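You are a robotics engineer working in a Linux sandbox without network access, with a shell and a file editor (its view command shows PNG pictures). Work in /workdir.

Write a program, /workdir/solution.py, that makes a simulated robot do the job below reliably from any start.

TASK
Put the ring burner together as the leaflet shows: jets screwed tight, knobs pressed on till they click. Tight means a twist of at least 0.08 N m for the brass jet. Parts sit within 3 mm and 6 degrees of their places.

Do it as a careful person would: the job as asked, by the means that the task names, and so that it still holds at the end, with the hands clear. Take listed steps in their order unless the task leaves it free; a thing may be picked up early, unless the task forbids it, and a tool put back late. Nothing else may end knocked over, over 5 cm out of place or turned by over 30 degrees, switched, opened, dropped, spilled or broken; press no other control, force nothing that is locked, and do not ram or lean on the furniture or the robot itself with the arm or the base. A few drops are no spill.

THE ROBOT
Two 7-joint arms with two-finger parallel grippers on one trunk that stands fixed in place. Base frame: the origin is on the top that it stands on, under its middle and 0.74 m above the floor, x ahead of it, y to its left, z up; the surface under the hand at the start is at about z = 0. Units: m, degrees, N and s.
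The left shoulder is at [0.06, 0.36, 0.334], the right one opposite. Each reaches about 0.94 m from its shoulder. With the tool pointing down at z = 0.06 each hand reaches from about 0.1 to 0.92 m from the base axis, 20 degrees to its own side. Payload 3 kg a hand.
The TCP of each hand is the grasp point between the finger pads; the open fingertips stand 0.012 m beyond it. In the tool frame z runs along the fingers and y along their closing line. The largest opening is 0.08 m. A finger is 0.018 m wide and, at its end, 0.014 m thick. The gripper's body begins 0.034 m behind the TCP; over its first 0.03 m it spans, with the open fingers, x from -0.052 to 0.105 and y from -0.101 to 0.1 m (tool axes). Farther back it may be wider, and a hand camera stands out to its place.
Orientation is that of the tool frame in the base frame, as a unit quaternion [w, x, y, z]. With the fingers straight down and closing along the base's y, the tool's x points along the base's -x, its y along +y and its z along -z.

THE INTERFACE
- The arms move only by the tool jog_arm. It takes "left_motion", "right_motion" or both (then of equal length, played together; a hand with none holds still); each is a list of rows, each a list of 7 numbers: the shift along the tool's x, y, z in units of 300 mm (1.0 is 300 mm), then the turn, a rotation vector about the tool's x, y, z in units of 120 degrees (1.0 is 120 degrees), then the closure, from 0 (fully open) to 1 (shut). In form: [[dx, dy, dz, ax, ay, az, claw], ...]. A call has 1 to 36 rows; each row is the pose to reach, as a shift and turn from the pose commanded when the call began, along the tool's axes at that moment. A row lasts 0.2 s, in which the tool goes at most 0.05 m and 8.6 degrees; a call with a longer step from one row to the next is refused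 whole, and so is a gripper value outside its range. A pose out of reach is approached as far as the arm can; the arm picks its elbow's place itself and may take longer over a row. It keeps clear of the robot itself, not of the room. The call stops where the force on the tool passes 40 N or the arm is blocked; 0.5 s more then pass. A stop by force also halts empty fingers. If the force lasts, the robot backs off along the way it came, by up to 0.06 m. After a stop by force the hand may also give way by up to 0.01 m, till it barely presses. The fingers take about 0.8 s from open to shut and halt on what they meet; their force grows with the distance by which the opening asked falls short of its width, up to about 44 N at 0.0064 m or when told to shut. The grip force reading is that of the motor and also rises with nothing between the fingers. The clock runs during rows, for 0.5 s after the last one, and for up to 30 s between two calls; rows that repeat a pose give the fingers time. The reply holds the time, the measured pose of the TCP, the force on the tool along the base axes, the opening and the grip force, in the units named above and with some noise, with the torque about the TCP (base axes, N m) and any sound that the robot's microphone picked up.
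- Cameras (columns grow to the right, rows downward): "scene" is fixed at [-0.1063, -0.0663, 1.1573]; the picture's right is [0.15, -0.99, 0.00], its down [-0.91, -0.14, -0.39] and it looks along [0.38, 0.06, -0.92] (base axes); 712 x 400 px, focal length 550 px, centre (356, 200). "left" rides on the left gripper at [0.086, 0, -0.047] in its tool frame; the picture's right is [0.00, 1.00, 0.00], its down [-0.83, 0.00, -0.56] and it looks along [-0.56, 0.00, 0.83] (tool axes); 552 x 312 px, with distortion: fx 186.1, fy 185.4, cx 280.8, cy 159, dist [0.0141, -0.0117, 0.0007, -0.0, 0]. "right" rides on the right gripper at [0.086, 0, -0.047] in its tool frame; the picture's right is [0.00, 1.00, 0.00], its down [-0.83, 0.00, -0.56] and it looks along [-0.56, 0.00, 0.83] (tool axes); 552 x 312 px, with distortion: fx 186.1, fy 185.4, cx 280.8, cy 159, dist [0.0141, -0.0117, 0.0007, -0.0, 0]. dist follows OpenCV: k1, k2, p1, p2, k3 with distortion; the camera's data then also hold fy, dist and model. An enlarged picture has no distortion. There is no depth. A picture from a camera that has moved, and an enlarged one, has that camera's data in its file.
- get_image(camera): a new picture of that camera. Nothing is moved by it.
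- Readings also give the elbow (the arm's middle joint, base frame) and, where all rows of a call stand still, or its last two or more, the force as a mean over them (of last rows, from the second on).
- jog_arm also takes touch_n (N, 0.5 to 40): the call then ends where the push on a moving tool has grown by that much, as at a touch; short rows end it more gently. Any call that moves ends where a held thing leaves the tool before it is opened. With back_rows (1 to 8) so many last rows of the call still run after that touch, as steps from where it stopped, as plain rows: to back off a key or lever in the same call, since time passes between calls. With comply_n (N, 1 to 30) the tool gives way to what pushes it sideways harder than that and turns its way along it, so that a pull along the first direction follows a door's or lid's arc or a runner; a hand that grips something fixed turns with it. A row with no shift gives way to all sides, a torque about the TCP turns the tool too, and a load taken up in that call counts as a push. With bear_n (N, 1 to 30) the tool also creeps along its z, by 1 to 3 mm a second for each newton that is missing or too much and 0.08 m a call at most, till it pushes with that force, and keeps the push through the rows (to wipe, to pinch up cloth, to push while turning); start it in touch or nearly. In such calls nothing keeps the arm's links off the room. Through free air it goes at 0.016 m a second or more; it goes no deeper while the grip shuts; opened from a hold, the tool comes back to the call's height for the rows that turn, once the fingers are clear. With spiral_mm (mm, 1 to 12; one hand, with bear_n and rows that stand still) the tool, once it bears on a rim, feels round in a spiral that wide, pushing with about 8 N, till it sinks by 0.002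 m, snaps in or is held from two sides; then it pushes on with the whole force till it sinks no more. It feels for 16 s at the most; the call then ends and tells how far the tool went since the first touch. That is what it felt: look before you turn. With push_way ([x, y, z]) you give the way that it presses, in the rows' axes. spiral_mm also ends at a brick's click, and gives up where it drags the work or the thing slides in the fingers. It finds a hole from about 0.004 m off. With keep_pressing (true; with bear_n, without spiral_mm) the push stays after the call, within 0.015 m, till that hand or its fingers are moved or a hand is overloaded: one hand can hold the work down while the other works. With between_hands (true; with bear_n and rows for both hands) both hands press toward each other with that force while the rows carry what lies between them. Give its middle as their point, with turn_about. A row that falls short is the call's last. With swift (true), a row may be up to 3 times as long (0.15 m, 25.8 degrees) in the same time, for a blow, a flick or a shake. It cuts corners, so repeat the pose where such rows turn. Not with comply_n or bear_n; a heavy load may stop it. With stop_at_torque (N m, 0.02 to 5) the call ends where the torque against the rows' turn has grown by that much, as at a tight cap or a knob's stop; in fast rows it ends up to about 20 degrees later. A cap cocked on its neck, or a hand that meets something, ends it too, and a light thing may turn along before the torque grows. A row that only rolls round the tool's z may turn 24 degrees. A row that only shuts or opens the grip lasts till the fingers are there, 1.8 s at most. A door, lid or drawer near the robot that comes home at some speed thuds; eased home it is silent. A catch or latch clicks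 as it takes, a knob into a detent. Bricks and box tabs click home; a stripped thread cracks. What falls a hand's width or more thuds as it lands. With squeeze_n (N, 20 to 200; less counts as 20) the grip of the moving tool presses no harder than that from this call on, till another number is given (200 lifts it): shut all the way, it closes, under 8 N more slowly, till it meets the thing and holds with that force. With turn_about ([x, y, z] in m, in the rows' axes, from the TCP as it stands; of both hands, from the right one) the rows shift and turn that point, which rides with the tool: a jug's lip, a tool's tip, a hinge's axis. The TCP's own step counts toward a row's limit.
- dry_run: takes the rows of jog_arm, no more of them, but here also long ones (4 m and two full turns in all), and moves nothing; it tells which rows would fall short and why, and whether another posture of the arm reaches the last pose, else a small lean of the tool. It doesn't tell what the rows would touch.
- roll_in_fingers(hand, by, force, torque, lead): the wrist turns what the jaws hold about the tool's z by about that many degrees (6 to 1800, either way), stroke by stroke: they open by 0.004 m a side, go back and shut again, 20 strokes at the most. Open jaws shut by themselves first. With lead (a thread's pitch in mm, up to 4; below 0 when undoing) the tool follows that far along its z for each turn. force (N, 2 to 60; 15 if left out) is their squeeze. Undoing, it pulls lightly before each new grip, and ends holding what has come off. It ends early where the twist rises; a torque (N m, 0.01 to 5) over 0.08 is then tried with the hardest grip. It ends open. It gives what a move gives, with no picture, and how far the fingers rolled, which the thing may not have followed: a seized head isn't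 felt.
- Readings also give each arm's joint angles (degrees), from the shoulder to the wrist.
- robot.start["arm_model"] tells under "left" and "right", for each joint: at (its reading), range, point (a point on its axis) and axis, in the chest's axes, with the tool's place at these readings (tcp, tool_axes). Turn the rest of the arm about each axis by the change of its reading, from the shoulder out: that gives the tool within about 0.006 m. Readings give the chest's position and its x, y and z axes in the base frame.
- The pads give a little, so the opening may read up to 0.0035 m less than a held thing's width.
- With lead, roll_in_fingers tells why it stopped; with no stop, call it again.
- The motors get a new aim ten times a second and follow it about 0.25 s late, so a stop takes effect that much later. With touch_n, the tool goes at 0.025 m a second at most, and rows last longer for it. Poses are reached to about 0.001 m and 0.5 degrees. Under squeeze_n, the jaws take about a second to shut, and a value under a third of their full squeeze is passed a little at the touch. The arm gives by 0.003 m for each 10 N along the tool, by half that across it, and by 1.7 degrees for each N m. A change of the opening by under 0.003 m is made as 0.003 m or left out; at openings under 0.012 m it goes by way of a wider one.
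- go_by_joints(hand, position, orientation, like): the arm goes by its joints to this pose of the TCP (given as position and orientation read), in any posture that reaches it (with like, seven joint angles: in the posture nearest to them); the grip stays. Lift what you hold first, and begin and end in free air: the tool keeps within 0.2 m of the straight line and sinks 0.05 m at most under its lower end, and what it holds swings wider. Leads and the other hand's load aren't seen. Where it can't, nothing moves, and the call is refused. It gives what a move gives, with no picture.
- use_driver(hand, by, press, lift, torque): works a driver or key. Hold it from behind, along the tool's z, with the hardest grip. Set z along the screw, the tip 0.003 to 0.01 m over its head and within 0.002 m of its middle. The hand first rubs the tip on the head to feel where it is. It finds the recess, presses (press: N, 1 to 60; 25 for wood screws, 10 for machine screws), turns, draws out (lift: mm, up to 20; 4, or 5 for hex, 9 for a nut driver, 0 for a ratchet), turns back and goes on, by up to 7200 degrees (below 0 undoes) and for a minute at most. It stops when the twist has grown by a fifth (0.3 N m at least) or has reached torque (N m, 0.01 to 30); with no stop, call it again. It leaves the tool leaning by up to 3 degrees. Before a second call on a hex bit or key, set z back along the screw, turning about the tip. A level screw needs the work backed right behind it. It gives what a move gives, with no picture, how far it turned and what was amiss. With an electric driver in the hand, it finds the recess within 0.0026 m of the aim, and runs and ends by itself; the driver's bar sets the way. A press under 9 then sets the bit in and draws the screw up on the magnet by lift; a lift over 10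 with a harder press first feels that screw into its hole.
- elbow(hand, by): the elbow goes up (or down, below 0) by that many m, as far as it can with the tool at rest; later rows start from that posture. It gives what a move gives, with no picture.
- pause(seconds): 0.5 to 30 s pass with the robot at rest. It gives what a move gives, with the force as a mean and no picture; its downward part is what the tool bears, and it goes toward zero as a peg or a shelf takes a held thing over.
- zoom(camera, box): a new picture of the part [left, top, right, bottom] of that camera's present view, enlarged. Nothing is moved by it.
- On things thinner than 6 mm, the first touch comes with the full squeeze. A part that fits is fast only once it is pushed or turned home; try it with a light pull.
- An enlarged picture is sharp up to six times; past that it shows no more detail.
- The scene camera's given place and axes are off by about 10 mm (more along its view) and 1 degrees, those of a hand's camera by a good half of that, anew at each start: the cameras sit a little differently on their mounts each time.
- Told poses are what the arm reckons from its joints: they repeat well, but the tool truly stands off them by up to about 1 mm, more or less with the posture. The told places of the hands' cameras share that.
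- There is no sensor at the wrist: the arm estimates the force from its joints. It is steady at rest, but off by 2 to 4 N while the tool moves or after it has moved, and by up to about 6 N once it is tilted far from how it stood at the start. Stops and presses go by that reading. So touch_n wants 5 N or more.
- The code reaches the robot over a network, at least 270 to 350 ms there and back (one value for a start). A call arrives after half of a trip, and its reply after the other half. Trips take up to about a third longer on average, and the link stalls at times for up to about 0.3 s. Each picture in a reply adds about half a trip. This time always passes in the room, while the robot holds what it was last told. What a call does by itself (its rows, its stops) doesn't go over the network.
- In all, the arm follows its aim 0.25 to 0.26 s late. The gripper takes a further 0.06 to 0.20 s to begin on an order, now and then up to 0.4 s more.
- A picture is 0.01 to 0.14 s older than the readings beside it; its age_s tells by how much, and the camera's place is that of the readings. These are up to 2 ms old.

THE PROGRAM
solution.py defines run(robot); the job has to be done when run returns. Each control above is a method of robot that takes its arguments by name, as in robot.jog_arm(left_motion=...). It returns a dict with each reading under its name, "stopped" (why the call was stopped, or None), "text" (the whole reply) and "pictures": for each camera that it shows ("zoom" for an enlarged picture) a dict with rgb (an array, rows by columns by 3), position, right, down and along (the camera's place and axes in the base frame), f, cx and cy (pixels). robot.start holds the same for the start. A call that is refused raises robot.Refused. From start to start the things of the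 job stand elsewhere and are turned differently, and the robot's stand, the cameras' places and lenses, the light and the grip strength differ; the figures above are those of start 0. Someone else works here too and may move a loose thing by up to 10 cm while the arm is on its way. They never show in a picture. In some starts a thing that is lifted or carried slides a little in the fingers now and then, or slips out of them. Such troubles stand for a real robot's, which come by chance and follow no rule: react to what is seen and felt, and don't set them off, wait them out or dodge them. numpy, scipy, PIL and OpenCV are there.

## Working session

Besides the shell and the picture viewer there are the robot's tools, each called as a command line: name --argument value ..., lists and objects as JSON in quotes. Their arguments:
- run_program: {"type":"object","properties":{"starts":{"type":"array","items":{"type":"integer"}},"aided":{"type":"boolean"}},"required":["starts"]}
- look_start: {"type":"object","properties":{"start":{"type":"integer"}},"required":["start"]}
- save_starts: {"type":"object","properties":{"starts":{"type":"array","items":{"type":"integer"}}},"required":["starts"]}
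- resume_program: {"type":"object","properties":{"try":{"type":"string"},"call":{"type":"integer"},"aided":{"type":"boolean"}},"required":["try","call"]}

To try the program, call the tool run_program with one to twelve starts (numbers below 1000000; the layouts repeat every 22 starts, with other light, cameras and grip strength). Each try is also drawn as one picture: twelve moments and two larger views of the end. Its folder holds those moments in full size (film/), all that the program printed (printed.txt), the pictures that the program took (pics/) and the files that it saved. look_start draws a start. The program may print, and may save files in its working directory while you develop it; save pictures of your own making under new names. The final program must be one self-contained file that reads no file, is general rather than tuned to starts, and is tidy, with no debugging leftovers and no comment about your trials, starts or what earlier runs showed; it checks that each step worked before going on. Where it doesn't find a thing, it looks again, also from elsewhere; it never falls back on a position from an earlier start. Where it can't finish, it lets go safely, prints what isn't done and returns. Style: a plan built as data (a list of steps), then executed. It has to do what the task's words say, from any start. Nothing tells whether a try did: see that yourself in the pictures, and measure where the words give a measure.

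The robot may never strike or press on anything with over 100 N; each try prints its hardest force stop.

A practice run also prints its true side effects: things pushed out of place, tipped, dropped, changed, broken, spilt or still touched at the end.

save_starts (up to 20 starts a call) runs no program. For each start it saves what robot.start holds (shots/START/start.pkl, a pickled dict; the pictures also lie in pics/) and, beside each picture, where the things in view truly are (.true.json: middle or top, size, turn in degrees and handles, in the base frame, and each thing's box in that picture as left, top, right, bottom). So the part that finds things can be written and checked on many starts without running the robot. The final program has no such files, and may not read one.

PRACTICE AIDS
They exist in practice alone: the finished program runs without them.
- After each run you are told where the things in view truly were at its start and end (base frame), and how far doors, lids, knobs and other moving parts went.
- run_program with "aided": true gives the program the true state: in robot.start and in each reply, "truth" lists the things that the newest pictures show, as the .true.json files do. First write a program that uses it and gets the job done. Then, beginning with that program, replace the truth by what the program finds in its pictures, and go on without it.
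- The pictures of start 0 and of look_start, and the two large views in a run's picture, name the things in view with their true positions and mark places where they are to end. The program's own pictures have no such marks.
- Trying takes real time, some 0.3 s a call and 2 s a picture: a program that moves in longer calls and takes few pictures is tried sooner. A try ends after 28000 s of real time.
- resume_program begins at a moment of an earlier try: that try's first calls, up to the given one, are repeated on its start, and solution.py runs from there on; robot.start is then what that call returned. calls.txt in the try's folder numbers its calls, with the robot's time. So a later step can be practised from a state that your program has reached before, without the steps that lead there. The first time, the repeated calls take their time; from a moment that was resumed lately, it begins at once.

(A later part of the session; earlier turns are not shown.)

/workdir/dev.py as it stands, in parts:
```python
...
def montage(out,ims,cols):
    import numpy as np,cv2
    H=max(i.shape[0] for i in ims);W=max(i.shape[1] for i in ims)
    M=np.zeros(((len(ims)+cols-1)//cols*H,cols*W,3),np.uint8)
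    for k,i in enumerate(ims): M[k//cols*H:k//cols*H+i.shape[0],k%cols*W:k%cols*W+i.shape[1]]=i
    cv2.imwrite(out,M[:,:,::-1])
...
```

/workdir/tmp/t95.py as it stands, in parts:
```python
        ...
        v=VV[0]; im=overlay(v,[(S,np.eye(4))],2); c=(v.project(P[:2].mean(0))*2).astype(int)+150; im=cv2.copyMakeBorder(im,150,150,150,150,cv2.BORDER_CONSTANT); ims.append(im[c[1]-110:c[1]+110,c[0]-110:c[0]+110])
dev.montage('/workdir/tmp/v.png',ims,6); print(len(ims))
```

run_program --starts '[212,213,214,215,216,217,218,219,220,221,222,223]' --aided false

```text
start 212: the program ran to its end; ended at 1926 s after 786 calls; force stops 0; side effects: none; picture: runs/034_start212/film.png
truly, at the start (base frame, m): burner frame middle [0.362, -0.235, 0.041], turned -90.0 degrees; mixing tube middle [0.154, 0.078, 0.032], turned 85.0 degrees; copper air collar middle [0.128, -0.14, 0.009], turned -21.0 degrees; mixing tube middle [0.231, 0.059, 0.042], turned 23.0 degrees; copper air collar middle [0.145, 0.171, 0.009], turned -160.0 degrees; mixing tube middle [0.161, -0.026, 0.032], turned 166.0 degrees; copper air collar middle [0.217, 0.212, 0.017], turned 167.0 degrees; burner ring middle [0.433, 0.1, 0.019], turned -90.0 degrees; centre burner cup middle [0.295, -0.045, 0.019], turned -90.0 degrees; brass flame ring middle [0.421, -0.687, 0.017], turned -95.0 degrees; brass flame cap middle [0.441, -0.047, 0.019], turned -168.0 degrees; pan support middle [0.27, -0.5, 0.056], turned 0.0 degrees; pan support middle [0.27, -0.548, 0.056], turned 0.0 degrees; pan support middle [0.27, -0.596, 0.056], turned 0.0 degrees; pan support middle [0.27, -0.644, 0.056], turned 0.0 degrees; brass jet middle [0.351, -0.407, 0.018], turned -96.0 degrees
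truly, at the end (base frame, m): burner frame middle [0.361, -0.235, 0.041], turned -90.0 degrees; copper air collar middle [0.379, -0.236, 0.043], turned 125.0 degrees; burner ring middle [0.379, -0.235, 0.094], turned -90.0 degrees; centre burner cup middle [0.38, -0.236, 0.094], turned -90.0 degrees; brass flame ring middle [0.38, -0.235, 0.105], turned 87.0 degrees; brass flame cap middle [0.38, -0.236, 0.106], turned -48.0 degrees; pan support middle [0.445, -0.17, 0.091], turned 44.0 degrees; pan support middle [0.445, -0.3, 0.091], turned -45.0 degrees; pan support middle [0.315, -0.17, 0.091], turned 135.0 degrees; pan support middle [0.315, -0.3, 0.091], turned -135.0 degrees; brass jet middle [0.38, -0.235, 0.05], turned 15.0 degrees; brass jet middle [0.38, -0.167, 0.05], turned 110.0 degrees; red valve knob middle [0.237, -0.201, 0.057], turned -32.0 degrees; red valve knob middle [0.237, -0.269, 0.057], turned -94.0 degrees
The middle jet is in place.
The right jet is in place.
The left jet is in place.
The middle tube is in place.
The right tube is in place.
The left tube is in place.
The middle collar is in place.
The right collar is in place.
The left collar is in place.
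The cup is in place.
The burner ring is in place.
The flame ring is in place.
The flame cap is in place.
The pan support 1 is in place.
The pan support 2 is in place.
The pan support 3 is in place.
The pan support 4 is in place.
The right knob is in place.
The left knob is in place.
Withdrawing needs another go: the right arm finds no clear way.
The burner is put together.

start 213: the program ran to its end; ended at 1837 s after 742 calls; force stops 0; side effects: none; picture: runs/034_start213/film.png
truly, at the start (base frame, m): burner frame middle [0.362, -0.235, 0.041], turned -90.0 degrees; mixing tube middle [0.126, -0.043, 0.032], turned 170.0 degrees; copper air collar middle [0.129, -0.115, 0.009], turned -30.0 degrees; mixing tube middle [0.229, 0.225, 0.037], turned 94.0 degrees; copper air collar middle [0.138, 0.064, 0.009], turned -118.0 degrees; mixing tube middle [0.217, 0.071, 0.042], turned 150.0 degrees; copper air collar middle [0.231, -0.039, 0.019], turned -39.0 degrees; burner ring middle [0.451, 0.146, 0.019], turned -174.0 degrees; centre burner cup middle [0.15, 0.197, 0.009], turned 31.0 degrees; brass flame ring middle [0.507, -0.583, 0.018], turned -107.0 degrees; brass flame cap middle [0.371, -0.029, 0.019], turned 166.0 degrees; pan support middle [0.27, -0.5, 0.056], turned 0.0 degrees; pan support middle [0.27, -0.548, 0.056], turned 0.0 degrees; pan support middle [0.27, -0.596, 0.056], turned 0.0 degrees; pan support middle [0.27, -0.644, 0.056], turned 0.0 degrees; brass jet middle [0.357, -0.385, 0.019], turned -50.0 degrees
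truly, at the end (base frame, m): burner frame middle [0.362, -0.235, 0.041], turned -90.0 degrees; burner ring middle [0.381, -0.236, 0.094], turned 91.0 degrees; centre burner cup middle [0.382, -0.235, 0.094], turned -45.0 degrees; brass flame ring middle [0.382, -0.236, 0.105], turned -17.0 degrees; brass flame cap middle [0.381, -0.235, 0.106], turned 166.0 degrees; pan support middle [0.445, -0.171, 0.091], turned 45.0 degrees; pan support middle [0.445, -0.3, 0.091], turned -45.0 degrees; pan support middle [0.315, -0.17, 0.091], turned 135.0 degrees; pan support middle [0.315, -0.3, 0.091], turned -135.0 degrees; brass jet middle [0.38, -0.235, 0.05], turned 57.0 degrees; brass jet middle [0.38, -0.167, 0.05], turned -54.0 degrees; red valve knob middle [0.237, -0.201, 0.057], turned 7.0 degrees; red valve knob middle [0.237, -0.269, 0.057], turned -20.0 degrees
The middle jet is in place.
The right jet is in place.
The left jet is in place.
The middle tube is in place.
The right tube is in place.
The left tube is in place.
The middle collar is in place.
The right collar is in place.
The left collar is in place.
The cup is in place.
The burner ring is in place.
The flame ring is in place.
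The flame cap is in place.
The pan support 1 is in place.
The pan support 2 is in place.
The pan support 3 is in place.
The pan support 4 is in place.
The right knob is in place.
The left knob is in place.
The burner is put together.

start 214: the program ran to its end; ended at 1852 s after 778 calls; force stops 0; side effects: none; picture: runs/034_start214/film.png
truly, at the start (base frame, m): burner frame middle [0.362, -0.135, 0.041], turned -90.0 degrees; mixing tube middle [0.301, 0.129, 0.042], turned 71.0 degrees; copper air collar middle [0.24, 0.219, 0.019], turned 160.0 degrees; mixing tube middle [0.166, 0.287, 0.032], turned -75.0 degrees; copper air collar middle [0.128, 0.112, 0.009], turned 174.0 degrees; mixing tube middle [0.13, 0.199, 0.032], turned -133.0 degrees; copper air collar middle [0.14, 0.005, 0.009], turned -41.0 degrees; burner ring middle [0.433, 0.2, 0.019], turned -90.0 degrees; centre burner cup middle [0.147, -0.188, 0.009], turned -133.0 degrees; brass flame ring middle [0.509, -0.494, 0.018], turned -52.0 degrees; brass flame cap middle [0.475, 0.064, 0.019], turned -7.0 degrees; pan support middle [0.27, -0.4, 0.056], turned 0.0 degrees; pan support middle [0.27, -0.448, 0.056], turned 0.0 degrees; pan support middle [0.27, -0.496, 0.056], turned 0.0 degrees; pan support middle [0.27, -0.544, 0.056], turned 0.0 degrees; brass jet middle [0.405, -0.33, 0.019], turned -141.0 degrees
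truly, at the end (base frame, m): burner frame middle [0.362, -0.135, 0.041], turned -90.0 degrees; copper air collar middle [0.38, -0.136, 0.043], turned 70.0 degrees; burner ring middle [0.38, -0.135, 0.094], turned -90.0 degrees; centre burner cup middle [0.38, -0.135, 0.094], turned -89.0 degrees; brass flame ring middle [0.38, -0.136, 0.105], turned 7.0 degrees; brass flame cap middle [0.38, -0.135, 0.106], turned -37.0 degrees; pan support middle [0.315, -0.2, 0.091], turned -135.0 degrees; pan support middle [0.445, -0.07, 0.091], turned 45.0 degrees; pan support middle [0.445, -0.199, 0.091], turned -45.0 degrees; pan support middle [0.315, -0.07, 0.091], turned 135.0 degrees; brass jet middle [0.38, -0.135, 0.05], turned -32.0 degrees; brass jet middle [0.38, -0.067, 0.05], turned 27.0 degrees; red valve knob middle [0.237, -0.169, 0.057], turned 51.0 degrees; red valve knob middle [0.237, -0.101, 0.057], turned 98.0 degrees
The middle jet is in place.
The right jet is in place.
The left jet is in place.
The middle tube is in place.
The right tube is in place.
The left tube is in place.
The middle collar is in place.
The right collar needs another go: the collar slipped out of the fingers.
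The right collar is in place.
The left collar is in place.
The cup is in place.
The burner ring needs another go: the burner ring is not seen the same way twice.
The burner ring is in place.
The flame ring is in place.
The flame cap is in place.
The pan support 1 is in place.
The pan support 2 is in place.
The pan support 3 is in place.
The pan support 4 is in place.
The right knob is in place.
The left knob is in place.
The burner is put together.

start 215: the program ran to its end; ended at 2129 s after 926 calls; force stops 0; side effects: none; picture: runs/034_start215/film.png
truly, at the start (base frame, m): burner frame middle [0.361, -0.035, 0.041], turned -90.0 degrees; mixing tube middle [0.298, 0.36, 0.042], turned -90.0 degrees; copper air collar middle [0.212, 0.418, 0.015], turned 104.0 degrees; mixing tube middle [0.265, 0.283, 0.042], turned -59.0 degrees; copper air collar middle [0.13, 0.237, 0.009], turned -5.0 degrees; mixing tube middle [0.298, 0.204, 0.042], turned -90.0 degrees; copper air collar middle [0.224, 0.204, 0.019], turned -90.0 degrees; burner ring middle [0.475, 0.358, 0.019], turned 166.0 degrees; centre burner cup middle [0.134, -0.065, 0.009], turned 127.0 degrees; brass flame ring middle [0.493, -0.387, 0.018], turned 110.0 degrees; brass flame cap middle [0.49, 0.155, 0.019], turned -90.0 degrees; pan support middle [0.269, -0.3, 0.056], turned 0.0 degrees; pan support middle [0.269, -0.348, 0.056], turned 0.0 degrees; pan support middle [0.269, -0.396, 0.056], turned 0.0 degrees; pan support middle [0.269, -0.444, 0.056], turned 0.0 degrees; brass jet middle [0.467, -0.183, 0.018], turned 86.0 degrees
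truly, at the end (base frame, m): burner frame middle [0.362, -0.035, 0.041], turned -90.0 degrees; copper air collar middle [0.381, -0.036, 0.043], turned -135.0 degrees; burner ring middle [0.381, -0.036, 0.094], turned 90.0 degrees; centre burner cup middle [0.381, -0.035, 0.094], turned 157.0 degrees; brass flame ring middle [0.38, -0.035, 0.105], turned 170.0 degrees; brass flame cap middle [0.381, -0.035, 0.106], turned 19.0 degrees; pan support middle [0.315, -0.1, 0.091], turned -135.0 degrees; pan support middle [0.315, 0.03, 0.091], turned 134.0 degrees; pan support middle [0.445, -0.099, 0.091], turned -45.0 degrees; pan support middle [0.445, 0.03, 0.091], turned 44.0 degrees; red valve knob middle [0.237, -0.001, 0.057], turned 41.0 degrees; red valve knob middle [0.237, -0.069, 0.057], turned 125.0 degrees
The middle jet is in place.
The right jet is in place.
The left jet is in place.
The middle tube is in place.
The right tube is in place.
The left tube is in place.
The middle collar is in place.
The right collar is in place.
The left collar is in place.
The cup is in place.
The burner ring is in place.
The flame ring is in place.
The flame cap is in place.
The pan support 1 is in place.
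The pan support 2 is in place.
The pan support 3 is in place.
The pan support 4 needs another go: the pan support slipped out of the fingers.
The pan support 4 needs another go: the pan support slipped out of the fingers.
The pan support 4 needs another go: the fingers did not get round the pan support.
The pan support 4 is in place.
The right knob is in place.
The left knob is in place.
The burner is put together.

start 216: the program ran to its end; ended at 2038 s after 813 calls; force stops 0; side effects: none; picture: runs/034_start216/film.png
truly, at the start (base frame, m): burner frame middle [0.362, -0.235, 0.041], turned -90.0 degrees; mixing tube middle [0.305, -0.022, 0.042], turned 106.0 degrees; copper air collar middle [0.193, 0.158, 0.019], turned -122.0 degrees; mixing tube middle [0.299, 0.047, 0.042], turned -87.0 degrees; mixing tube middle [0.168, -0.062, 0.032], turned -45.0 degrees; copper air collar middle [0.168, -0.268, 0.009], turned -80.0 degrees; burner ring middle [0.472, 0.177, 0.019], turned 152.0 degrees; centre burner cup middle [0.158, -0.173, 0.009], turned -80.0 degrees; brass flame ring middle [0.491, -0.618, 0.018], turned -130.0 degrees; brass flame cap middle [0.438, -0.054, 0.019], turned 1.0 degrees; pan support middle [0.27, -0.5, 0.056], turned 0.0 degrees; pan support middle [0.27, -0.548, 0.056], turned 0.0 degrees; pan support middle [0.27, -0.596, 0.056], turned 0.0 degrees; pan support middle [0.27, -0.644, 0.056], turned 0.0 degrees; brass jet middle [0.486, -0.424, 0.018], turned 36.0 degrees; brass jet middle [0.384, -0.403, 0.018], turned 123.0 degrees
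truly, at the end (base frame, m): burner frame middle [0.362, -0.235, 0.041], turned -90.0 degrees; mixing tube middle [0.38, -0.235, 0.062], turned 108.0 degrees; copper air collar middle [0.38, -0.236, 0.043], turned 165.0 degrees; mixing tube middle [0.38, -0.303, 0.062], turned -105.0 degrees; copper air collar middle [0.38, -0.304, 0.043], turned 143.0 degrees; burner ring middle [0.38, -0.236, 0.094], turned 90.0 degrees; brass flame ring middle [0.38, -0.236, 0.105], turned -40.0 degrees; brass flame cap middle [0.38, -0.236, 0.106], turned 17.0 degrees; pan support middle [0.444, -0.17, 0.091], turned 45.0 degrees; pan support middle [0.445, -0.3, 0.091], turned -45.0 degrees; pan support middle [0.315, -0.171, 0.091], turned 135.0 degrees; pan support middle [0.315, -0.3, 0.091], turned -135.0 degrees; brass jet middle [0.38, -0.167, 0.05], turned 141.0 degrees; brass jet middle [0.38, -0.235, 0.05], turned 34.0 degrees; red valve knob middle [0.237, -0.201, 0.057], turned 81.0 degrees; red valve knob middle [0.237, -0.269, 0.057], turned 12.0 degrees
The middle jet is in place.
The right jet is in place.
The left jet is in place.
The middle tube is in place.
The right tube is in place.
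The left tube is in place.
The middle collar is in place.
The right collar is in place.
The left collar is in place.
The cup is in place.
The burner ring needs another go: the burner ring stays 7 mm over its seat.
The burner ring needs another go: the burner ring stays 7 mm over its seat.
The burner ring is in place.
The flame ring is in place.
The flame cap is in place.
The pan support 1 is in place.
The pan support 2 is in place.
The pan support 3 is in place.
The pan support 4 is in place.
The right knob is in place.
The left knob is in place.
The burner is put together.

start 217: the program ran to its end; ended at 1802 s after 789 calls; force stops 0; side effects: none; picture: runs/034_start217/film.png
truly, at the start (base frame, m): burner frame middle [0.361, 0.065, 0.041], turned -90.0 degrees; mixing tube middle [0.163, 0.515, 0.032], turned -79.0 degrees; copper air collar middle [0.283, 0.495, 0.019], turned -10.0 degrees; mixing tube middle [0.149, 0.266, 0.032], turned 5.0 degrees; copper air collar middle [0.158, 0.145, 0.009], turned -75.0 degrees; mixing tube middle [0.145, 0.44, 0.032], turned -107.0 degrees; copper air collar middle [0.193, 0.342, 0.019], turned 136.0 degrees; burner ring middle [0.475, 0.491, 0.019], turned -56.0 degrees; centre burner cup middle [0.295, 0.255, 0.019], turned -90.0 degrees; brass flame ring middle [0.496, -0.32, 0.018], turned -120.0 degrees; brass flame cap middle [0.49, 0.255, 0.019], turned -90.0 degrees; pan support middle [0.269, -0.2, 0.056], turned 0.0 degrees; pan support middle [0.269, -0.248, 0.056], turned 0.0 degrees; pan support middle [0.269, -0.296, 0.056], turned 0.0 degrees; pan support middle [0.269, -0.344, 0.056], turned 0.0 degrees; brass jet middle [0.45, -0.113, 0.019], turned -141.0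 degrees
truly, at the end (base frame, m): burner frame middle [0.362, 0.065, 0.041], turned -90.0 degrees; copper air collar middle [0.381, 0.065, 0.043], turned -120.0 degrees; burner ring middle [0.38, 0.065, 0.094], turned 90.0 degrees; centre burner cup middle [0.381, 0.065, 0.094], turned -105.0 degrees; brass flame ring middle [0.381, 0.065, 0.105], turned -75.0 degrees; brass flame cap middle [0.381, 0.065, 0.106], turned -153.0 degrees; pan support middle [0.315, 0.0, 0.091], turned -135.0 degrees; pan support middle [0.315, 0.13, 0.091], turned 135.0 degrees; pan support middle [0.445, 0.001, 0.091], turned -44.0 degrees; pan support middle [0.445, 0.13, 0.091], turned 45.0 degrees; brass jet middle [0.38, -0.003, 0.05], turned -1.0 degrees; brass jet middle [0.38, 0.133, 0.05], turned 29.0 degrees; brass jet middle [0.38, 0.065, 0.05], turned 4.0 degrees; red valve knob middle [0.237, 0.099, 0.057], turned -83.0 degrees; red valve knob middle [0.237, 0.031, 0.057], turned -177.0 degrees
The middle jet is in place.
The right jet is in place.
The left jet is in place.
The middle tube needs another go: the tube is not where it was.
The middle tube is in place.
The right tube is in place.
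The left tube is in place.
The middle collar is in place.
The right collar is in place.
The left collar is in place.
The cup is in place.
The burner ring is in place.
The flame ring is in place.
The flame cap is in place.
The pan support 1 is in place.
The pan support 2 is in place.
The pan support 3 is in place.
The pan support 4 is in place.
The right knob is in place.
The left knob is in place.
The burner is put together.

start 218: the program ran to its end; ended at 1994 s after 844 calls; force stops 0; side effects: none; picture: runs/034_start218/film.png
truly, at the start (base frame, m): burner frame middle [0.361, -0.035, 0.041], turned -90.0 degrees; mixing tube middle [0.287, 0.374, 0.042], turned -104.0 degrees; mixing tube middle [0.298, 0.282, 0.042], turned -90.0 degrees; copper air collar middle [0.198, 0.281, 0.019], turned 147.0 degrees; mixing tube middle [0.216, 0.144, 0.042], turned 72.0 degrees; copper air collar middle [0.295, 0.133, 0.019], turned -96.0 degrees; burner ring middle [0.462, 0.349, 0.019], turned -170.0 degrees; centre burner cup middle [0.134, 0.11, 0.009], turned 0.0 degrees; brass flame ring middle [0.486, -0.415, 0.018], turned -5.0 degrees; brass flame cap middle [0.429, 0.142, 0.019], turned -24.0 degrees; pan support middle [0.269, -0.3, 0.056], turned 0.0 degrees; pan support middle [0.269, -0.348, 0.056], turned 0.0 degrees; pan support middle [0.269, -0.396, 0.056], turned 0.0 degrees; pan support middle [0.269, -0.444, 0.056], turned 0.0 degrees; brass jet middle [0.515, -0.185, 0.018], turned -1.0 degrees; brass jet middle [0.467, -0.189, 0.018], turned 87.0 degrees
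truly, at the end (base frame, m): burner frame middle [0.362, -0.035, 0.041], turned -90.0 degrees; burner ring middle [0.38, -0.035, 0.094], turned 89.0 degrees; centre burner cup middle [0.38, -0.034, 0.094], turned -45.0 degrees; brass flame ring middle [0.38, -0.035, 0.105], turned 47.0 degrees; brass flame cap middle [0.38, -0.035, 0.106], turned -174.0 degrees; pan support middle [0.316, -0.1, 0.091], turned -135.0 degrees; pan support middle [0.315, 0.03, 0.091], turned 135.0 degrees; pan support middle [0.445, -0.1, 0.091], turned -46.0 degrees; pan support middle [0.445, 0.03, 0.091], turned 45.0 degrees; brass jet middle [0.38, 0.033, 0.05], turned 41.0 degrees; brass jet middle [0.38, -0.035, 0.05], turned 78.0 degrees; red valve knob middle [0.237, -0.069, 0.057], turned 172.0 degrees; red valve knob middle [0.237, -0.001, 0.057], turned 68.0 degrees
The middle jet is in place.
The right jet is in place.
The left jet is in place.
The middle tube is in place.
The right tube is in place.
The left tube is in place.
The middle collar is in place.
The right collar needs another go: the collar slipped out of the fingers.
The right collar is in place.
The left collar is in place.
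The cup is in place.
The burner ring is in place.
The flame ring is in place.
The flame cap is in place.
The pan support 1 is in place.
The pan support 2 is in place.
The pan support 3 is in place.
The pan support 4 is in place.
The right knob is in place.
The left knob is in place.
The burner is put together.

start 219: the program ran to its end; ended at 1744 s after 721 calls; force stops 0; side effects: none; picture: runs/034_start219/film.png
truly, at the start (base frame, m): burner frame middle [0.361, -0.085, 0.041], turned -90.0 degrees; mixing tube middle [0.13, 0.179, 0.032], turned -19.0 degrees; copper air collar middle [0.207, 0.34, 0.019], turned 139.0 degrees; mixing tube middle [0.298, 0.232, 0.042], turned -90.0 degrees; copper air collar middle [0.18, 0.245, 0.016], turned -9.0 degrees; mixing tube middle [0.163, 0.054, 0.032], turned -11.0 degrees; copper air collar middle [0.199, 0.161, 0.019], turned 68.0 degrees; burner ring middle [0.433, 0.25, 0.019], turned -90.0 degrees; centre burner cup middle [0.295, 0.105, 0.019], turned -90.0 degrees; brass flame ring middle [0.436, -0.446, 0.018], turned -20.0 degrees; brass flame cap middle [0.376, 0.107, 0.019], turned -16.0 degrees; pan support middle [0.269, -0.35, 0.056], turned 0.0 degrees; pan support middle [0.269, -0.398, 0.056], turned 0.0 degrees; pan support middle [0.269, -0.446, 0.056], turned 0.0 degrees; pan support middle [0.269, -0.494, 0.056], turned 0.0 degrees; brass jet middle [0.492, -0.259, 0.018], turned -142.0 degrees
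truly, at the end (base frame, m): burner frame middle [0.362, -0.085, 0.041], turned -90.0 degrees; copper air collar middle [0.381, -0.086, 0.043], turned 24.0 degrees; burner ring middle [0.38, -0.084, 0.094], turned -90.0 degrees; centre burner cup middle [0.381, -0.085, 0.094], turned -121.0 degrees; brass flame ring middle [0.38, -0.085, 0.105], turned 25.0 degrees; brass flame cap middle [0.38, -0.084, 0.106], turned -60.0 degrees; pan support middle [0.315, -0.15, 0.091], turned -135.0 degrees; pan support middle [0.316, -0.021, 0.091], turned 135.0 degrees; pan support middle [0.444, -0.02, 0.091], turned 45.0 degrees; pan support middle [0.445, -0.15, 0.091], turned -45.0 degrees; red valve knob middle [0.237, -0.119, 0.057], turned 11.0 degrees; red valve knob middle [0.237, -0.051, 0.057], turned 109.0 degrees
The middle jet is in place.
The right jet is in place.
The left jet is in place.
The middle tube is in place.
The right tube is in place.
The left tube is in place.
The middle collar is in place.
The right collar is in place.
The left collar is in place.
The cup is in place.
The burner ring is in place.
The flame ring is in place.
The flame cap is in place.
The pan support 1 is in place.
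The pan support 2 is in place.
The pan support 3 is in place.
The pan support 4 is in place.
The right knob is in place.
The left knob is in place.
The burner is put together.

start 220: the program ran to its end; ended at 2053 s after 843 calls; force stops 0; side effects: none; picture: runs/034_start220/film.png
truly, at the start (base frame, m): burner frame middle [0.362, -0.035, 0.041], turned -90.0 degrees; mixing tube middle [0.205, 0.257, 0.027], turned -107.0 degrees; copper air collar middle [0.201, 0.4, 0.016], turned 0.0 degrees; mixing tube middle [0.143, 0.118, 0.032], turned 144.0 degrees; copper air collar middle [0.266, 0.278, 0.019], turned -71.0 degrees; mixing tube middle [0.142, -0.047, 0.032], turned -132.0 degrees; copper air collar middle [0.293, 0.411, 0.017], turned 157.0 degrees; burner ring middle [0.504, 0.364, 0.019], turned -53.0 degrees; centre burner cup middle [0.205, 0.2, 0.019], turned 161.0 degrees; brass flame ring middle [0.521, -0.396, 0.018], turned -88.0 degrees; brass flame cap middle [0.396, 0.175, 0.019], turned 54.0 degrees; pan support middle [0.27, -0.3, 0.056], turned 0.0 degrees; pan support middle [0.27, -0.348, 0.056], turned 0.0 degrees; pan support middle [0.27, -0.396, 0.056], turned 0.0 degrees; pan support middle [0.27, -0.444, 0.056], turned 0.0 degrees; brass jet middle [0.39, -0.22, 0.022], turned -90.0 degrees
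truly, at the end (base frame, m): burner frame middle [0.362, -0.035, 0.041], turned -90.0 degrees; copper air collar middle [0.381, -0.035, 0.043], turned -116.0 degrees; burner ring middle [0.38, -0.035, 0.094], turned -90.0 degrees; centre burner cup middle [0.381, -0.034, 0.094], turned 117.0 degrees; brass flame ring middle [0.38, -0.035, 0.105], turned -29.0 degrees; brass flame cap middle [0.38, -0.034, 0.106], turned -52.0 degrees; pan support middle [0.315, -0.1, 0.091], turned -135.0 degrees; pan support middle [0.315, 0.03, 0.091], turned 135.0 degrees; pan support middle [0.445, -0.1, 0.091], turned -45.0 degrees; pan support middle [0.445, 0.03, 0.091], turned 46.0 degrees; brass jet middle [0.38, 0.033, 0.05], turned 104.0 degrees; red valve knob middle [0.237, -0.069, 0.057], turned 148.0 degrees; red valve knob middle [0.237, -0.001, 0.057], turned 173.0 degrees
The middle jet is in place.
The right jet needs another go: the jet slipped out of the fingers.
The right jet is in place.
The left jet is in place.
The middle tube is in place.
The right tube is in place.
The left tube is in place.
The middle collar is in place.
The right collar needs another go: the collar slipped out of the fingers.
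The right collar is in place.
The left collar is in place.
The cup is in place.
The burner ring is in place.
The flame ring is in place.
The flame cap is in place.
The pan support 1 is in place.
The pan support 2 is in place.
The pan support 3 is in place.
The pan support 4 is in place.
The right knob is in place.
The left knob is in place.
The burner is put together.

start 221: the program ran to its end; ended at 1942 s after 814 calls; force stops 0; side effects: none; picture: runs/034_start221/film.png
truly, at the start (base frame, m): burner frame middle [0.361, -0.135, 0.041], turned -90.0 degrees; mixing tube middle [0.154, 0.209, 0.032], turned 74.0 degrees; copper air collar middle [0.259, 0.25, 0.019], turned 86.0 degrees; mixing tube middle [0.22, 0.04, 0.042], turned -83.0 degrees; copper air collar middle [0.126, 0.026, 0.009], turned -132.0 degrees; mixing tube middle [0.235, 0.167, 0.042], turned 172.0 degrees; copper air collar middle [0.148, 0.124, 0.009], turned -68.0 degrees; burner ring middle [0.452, 0.304, 0.019], turned -90.0 degrees; centre burner cup middle [0.305, 0.093, 0.019], turned -94.0 degrees; brass flame ring middle [0.503, -0.501, 0.018], turned -64.0 degrees; brass flame cap middle [0.49, 0.055, 0.019], turned -90.0 degrees; pan support middle [0.269, -0.4, 0.056], turned 0.0 degrees; pan support middle [0.269, -0.448, 0.056], turned 0.0 degrees; pan support middle [0.269, -0.496, 0.056], turned 0.0 degrees; pan support middle [0.269, -0.544, 0.056], turned 0.0 degrees; brass jet middle [0.371, -0.298, 0.019], turned -124.0 degrees
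truly, at the end (base frame, m): burner frame middle [0.362, -0.135, 0.041], turned -90.0 degrees; copper air collar middle [0.381, -0.067, 0.043], turned -88.0 degrees; copper air collar middle [0.379, -0.136, 0.043], turned -125.0 degrees; burner ring middle [0.381, -0.135, 0.094], turned 90.0 degrees; centre burner cup middle [0.38, -0.136, 0.094], turned -140.0 degrees; brass flame ring middle [0.381, -0.134, 0.105], turned -22.0 degrees; brass flame cap middle [0.38, -0.136, 0.106], turned -179.0 degrees; pan support middle [0.315, -0.2, 0.091], turned -135.0 degrees; pan support middle [0.445, -0.07, 0.091], turned 45.0 degrees; pan support middle [0.445, -0.199, 0.091], turned -45.0 degrees; pan support middle [0.315, -0.071, 0.091], turned 135.0 degrees; brass jet middle [0.38, -0.135, 0.05], turned -49.0 degrees; brass jet middle [0.38, -0.067, 0.05], turned 72.0 degrees; red valve knob middle [0.237, -0.101, 0.057], turned -114.0 degrees; red valve knob middle [0.237, -0.169, 0.057], turned -51.0 degrees
The middle jet is in place.
The right jet is in place.
The left jet is in place.
The middle tube needs another go: the tube slipped out of the fingers.
The middle tube is in place.
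The right tube is in place.
The left tube is in place.
The middle collar is in place.
The right collar is in place.
The left collar is in place.
The cup is in place.
The burner ring is in place.
The flame ring is in place.
The flame cap is in place.
The pan support 1 is in place.
The pan support 2 is in place.
The pan support 3 is in place.
The pan support 4 is in place.
The right knob is in place.
The left knob is in place.
The burner is put together.

start 222: the program ran to its end; ended at 1849 s after 800 calls; force stops 0; side effects: none; picture: runs/034_start222/film.png
truly, at the start (base frame, m): burner frame middle [0.362, -0.235, 0.041], turned -90.0 degrees; mixing tube middle [0.153, 0.111, 0.032], turned -179.0 degrees; copper air collar middle [0.237, 0.219, 0.015], turned 3.0 degrees; mixing tube middle [0.213, 0.0, 0.042], turned -69.0 degrees; copper air collar middle [0.142, 0.005, 0.009], turned -133.0 degrees; mixing tube middle [0.166, -0.077, 0.032], turned 35.0 degrees; copper air collar middle [0.177, -0.247, 0.015], turned -6.0 degrees; burner ring middle [0.495, 0.115, 0.019], turned -2.0 degrees; centre burner cup middle [0.311, -0.049, 0.019], turned -86.0 degrees; brass flame ring middle [0.44, -0.61, 0.018], turned -105.0 degrees; brass flame cap middle [0.49, -0.045, 0.019], turned -90.0 degrees; pan support middle [0.27, -0.5, 0.056], turned 0.0 degrees; pan support middle [0.27, -0.548, 0.056], turned 0.0 degrees; pan support middle [0.27, -0.596, 0.056], turned 0.0 degrees; pan support middle [0.27, -0.644, 0.056], turned 0.0 degrees; brass jet middle [0.39, -0.42, 0.022], turned -90.0 degrees
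truly, at the end (base frame, m): burner frame middle [0.362, -0.235, 0.041], turned -90.0 degrees; copper air collar middle [0.381, -0.168, 0.043], turned 56.0 degrees; burner ring middle [0.38, -0.236, 0.094], turned -90.0 degrees; centre burner cup middle [0.381, -0.236, 0.094], turned -101.0 degrees; brass flame ring middle [0.381, -0.236, 0.105], turned 0.0 degrees; brass flame cap middle [0.381, -0.236, 0.106], turned -90.0 degrees; pan support middle [0.445, -0.3, 0.091], turned -45.0 degrees; pan support middle [0.444, -0.17, 0.091], turned 45.0 degrees; pan support middle [0.316, -0.299, 0.091], turned -135.0 degrees; pan support middle [0.316, -0.171, 0.091], turned 135.0 degrees; brass jet middle [0.38, -0.235, 0.05], turned -23.0 degrees; brass jet middle [0.38, -0.303, 0.05], turned -106.0 degrees; red valve knob middle [0.237, -0.269, 0.057], turned 54.0 degrees; red valve knob middle [0.237, -0.201, 0.057], turned -126.0 degrees
The middle jet is in place.
The right jet needs another go: the jet slipped out of the fingers.
The right jet is in place.
The left jet is in place.
The middle tube is in place.
The right tube is in place.
The left tube is in place.
The middle collar is in place.
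The right collar needs another go: the collar slipped out of the fingers.
The right collar is in place.
The left collar is in place.
The cup is in place.
The burner ring is in place.
The flame ring is in place.
The flame cap is in place.
The pan support 1 is in place.
The pan support 2 is in place.
The pan support 3 is in place.
The pan support 4 is in place.
The right knob is in place.
The left knob is in place.
The burner is put together.

start 223: the program ran to its end; ended at 2777 s after 1277 calls; force stops 0; side effects: none; picture: runs/034_start223/film.png
truly, at the start (base frame, m): burner frame middle [0.361, -0.135, 0.041], turned -90.0 degrees; mixing tube middle [0.301, 0.154, 0.042], turned 97.0 degrees; copper air collar middle [0.134, 0.154, 0.009], turned -112.0 degrees; mixing tube middle [0.129, 0.009, 0.032], turned 120.0 degrees; copper air collar middle [0.32, 0.271, 0.019], turned 97.0 degrees; mixing tube middle [0.142, 0.235, 0.032], turned 33.0 degrees; copper air collar middle [0.218, 0.297, 0.019], turned 81.0 degrees; burner ring middle [0.456, 0.247, 0.019], turned 4.0 degrees; centre burner cup middle [0.295, 0.055, 0.019], turned -90.0 degrees; brass flame ring middle [0.495, -0.546, 0.017], turned 18.0 degrees; brass flame cap middle [0.392, 0.053, 0.019], turned -180.0 degrees; pan support middle [0.269, -0.4, 0.056], turned 0.0 degrees; pan support middle [0.269, -0.448, 0.056], turned 0.0 degrees; pan support middle [0.269, -0.496, 0.056], turned 0.0 degrees; pan support middle [0.269, -0.544, 0.056], turned 0.0 degrees; brass jet middle [0.327, -0.349, 0.018], turned 68.0 degrees
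truly, at the end (base frame, m): burner frame middle [0.362, -0.135, 0.041], turned -90.0 degrees; copper air collar middle [0.379, -0.135, 0.043], turned 127.0 degrees; burner ring middle [0.38, -0.135, 0.094], turned 89.0 degrees; centre burner cup middle [0.379, -0.135, 0.094], turned -118.0 degrees; brass flame ring middle [0.38, -0.135, 0.105], turned -28.0 degrees; brass flame cap middle [0.38, -0.135, 0.106], turned 151.0 degrees; pan support middle [0.445, -0.2, 0.091], turned -44.0 degrees; pan support middle [0.445, -0.07, 0.091], turned 45.0 degrees; pan support middle [0.315, -0.07, 0.091], turned 135.0 degrees; pan support middle [0.315, -0.2, 0.091], turned -135.0 degrees; brass jet middle [0.38, -0.203, 0.05], turned 132.0 degrees; red valve knob middle [0.237, -0.101, 0.057], turned 155.0 degrees; red valve knob middle [0.237, -0.169, 0.057], turned -49.0 degrees
The middle jet is in place.
The right jet is in place.
The left jet needs another go: the jet slipped out of the fingers.
The left jet needs another go: the jet slipped out of the fingers.
The left jet is in place.
The middle tube is in place.
The right tube is in place.
The left tube needs another go: the tube slipped out of the fingers.
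The left tube needs another go: the tube slipped out of the fingers.
The left tube is in place.
The middle collar needs another go: the collar slipped out of the fingers.
The middle collar is in place.
The right collar is in place.
The left collar is in place.
The cup is in place.
The burner ring is in place.
The flame ring needs another go: the flame ring slipped out of the fingers.
The flame ring is in place.
The flame cap is in place.
The pan support 1 is in place.
The pan support 2 is in place.
The pan support 3 needs another go: the pan support slipped out of the fingers.
The pan support 3 needs another go: the pan support slipped out of the fingers.
The pan support 3 is in place.
The pan support 4 is in place.
The right knob is in place.
The left knob is in place.
The burner is put together.
```

```bash
cd /workdir && cmp solution.py tmp/solution_034.py && cmp solution.py runs/034_start223/solution.py && echo "solution.py = the build that ran"
grep -nE "open\(|pickle|truth|DEV|trial|debug" solution.py; for s in $(seq 212 223); do echo -n "$s:$(grep -c 'is in place' runs/034_start$s/printed.txt)/$(grep -c slipped runs/034_start$s/printed.txt) "; done; echo
python - <<'E'
import cv2,dev,glob,numpy as np
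ims=[]
for s in range(212,224):
    im=cv2.imread(sorted(glob.glob(f'runs/034_start{s}/film/*.png'))[-1])[:,:,::-1]
    im=(255*np.clip(im/np.percentile(im,99.5),0,1)**0.8).astype(np.uint8); k=560/im.shape[1]; im=cv2.resize(im,None,fx=k,fy=k,interpolation=cv2.INTER_CUBIC).copy()
    cv2.putText(im,str(s),(4,20),0,0.7,(255,255,0),2); ims.append(im)
dev.montage('tmp/v.png',ims,3)
E
```

```text
solution.py = the build that ran
212:19/0 213:19/0 214:19/1 215:19/2 216:19/0 217:19/0 218:19/1 219:19/0 220:19/2 221:19/1 222:19/2 223:19/8 
```

View /workdir/tmp/v.png

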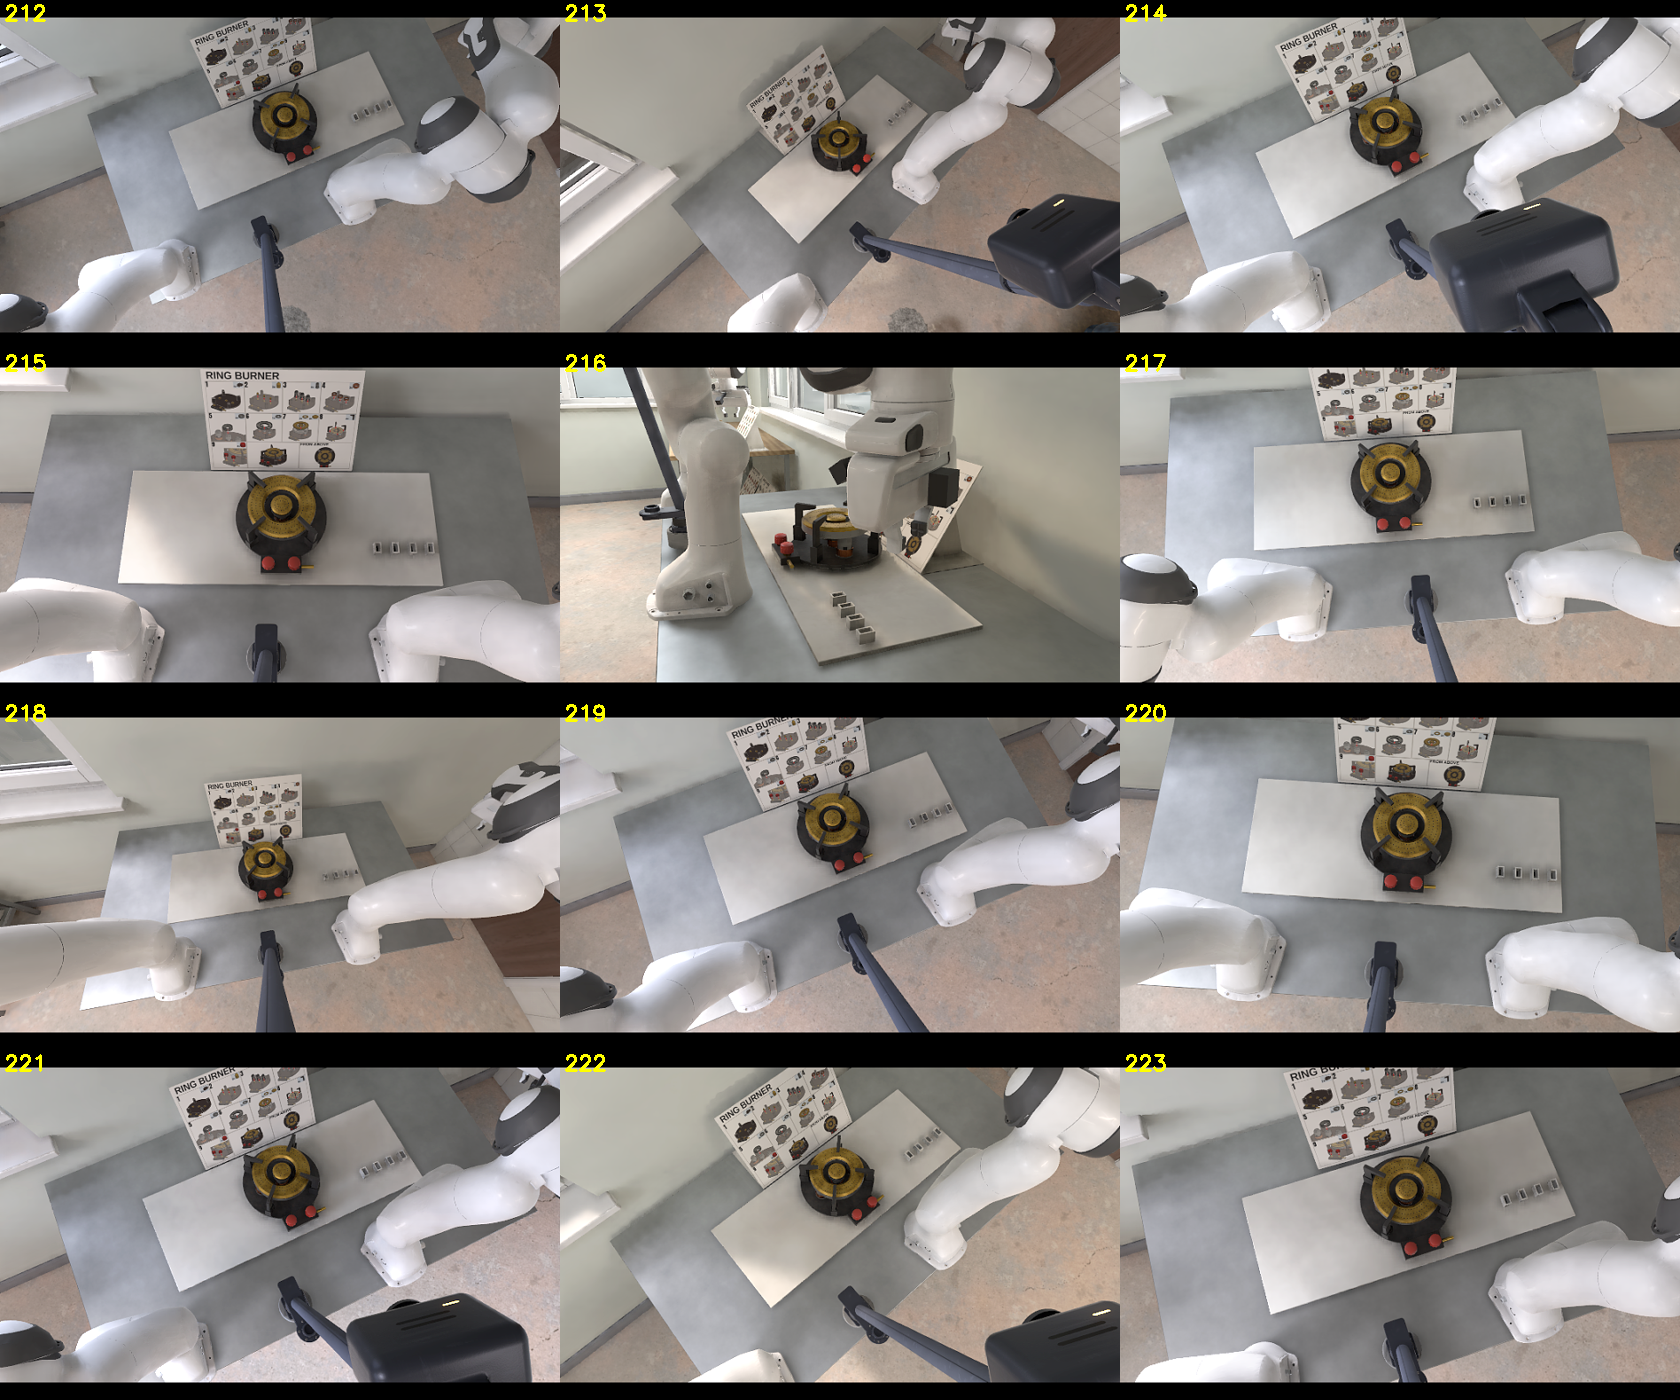

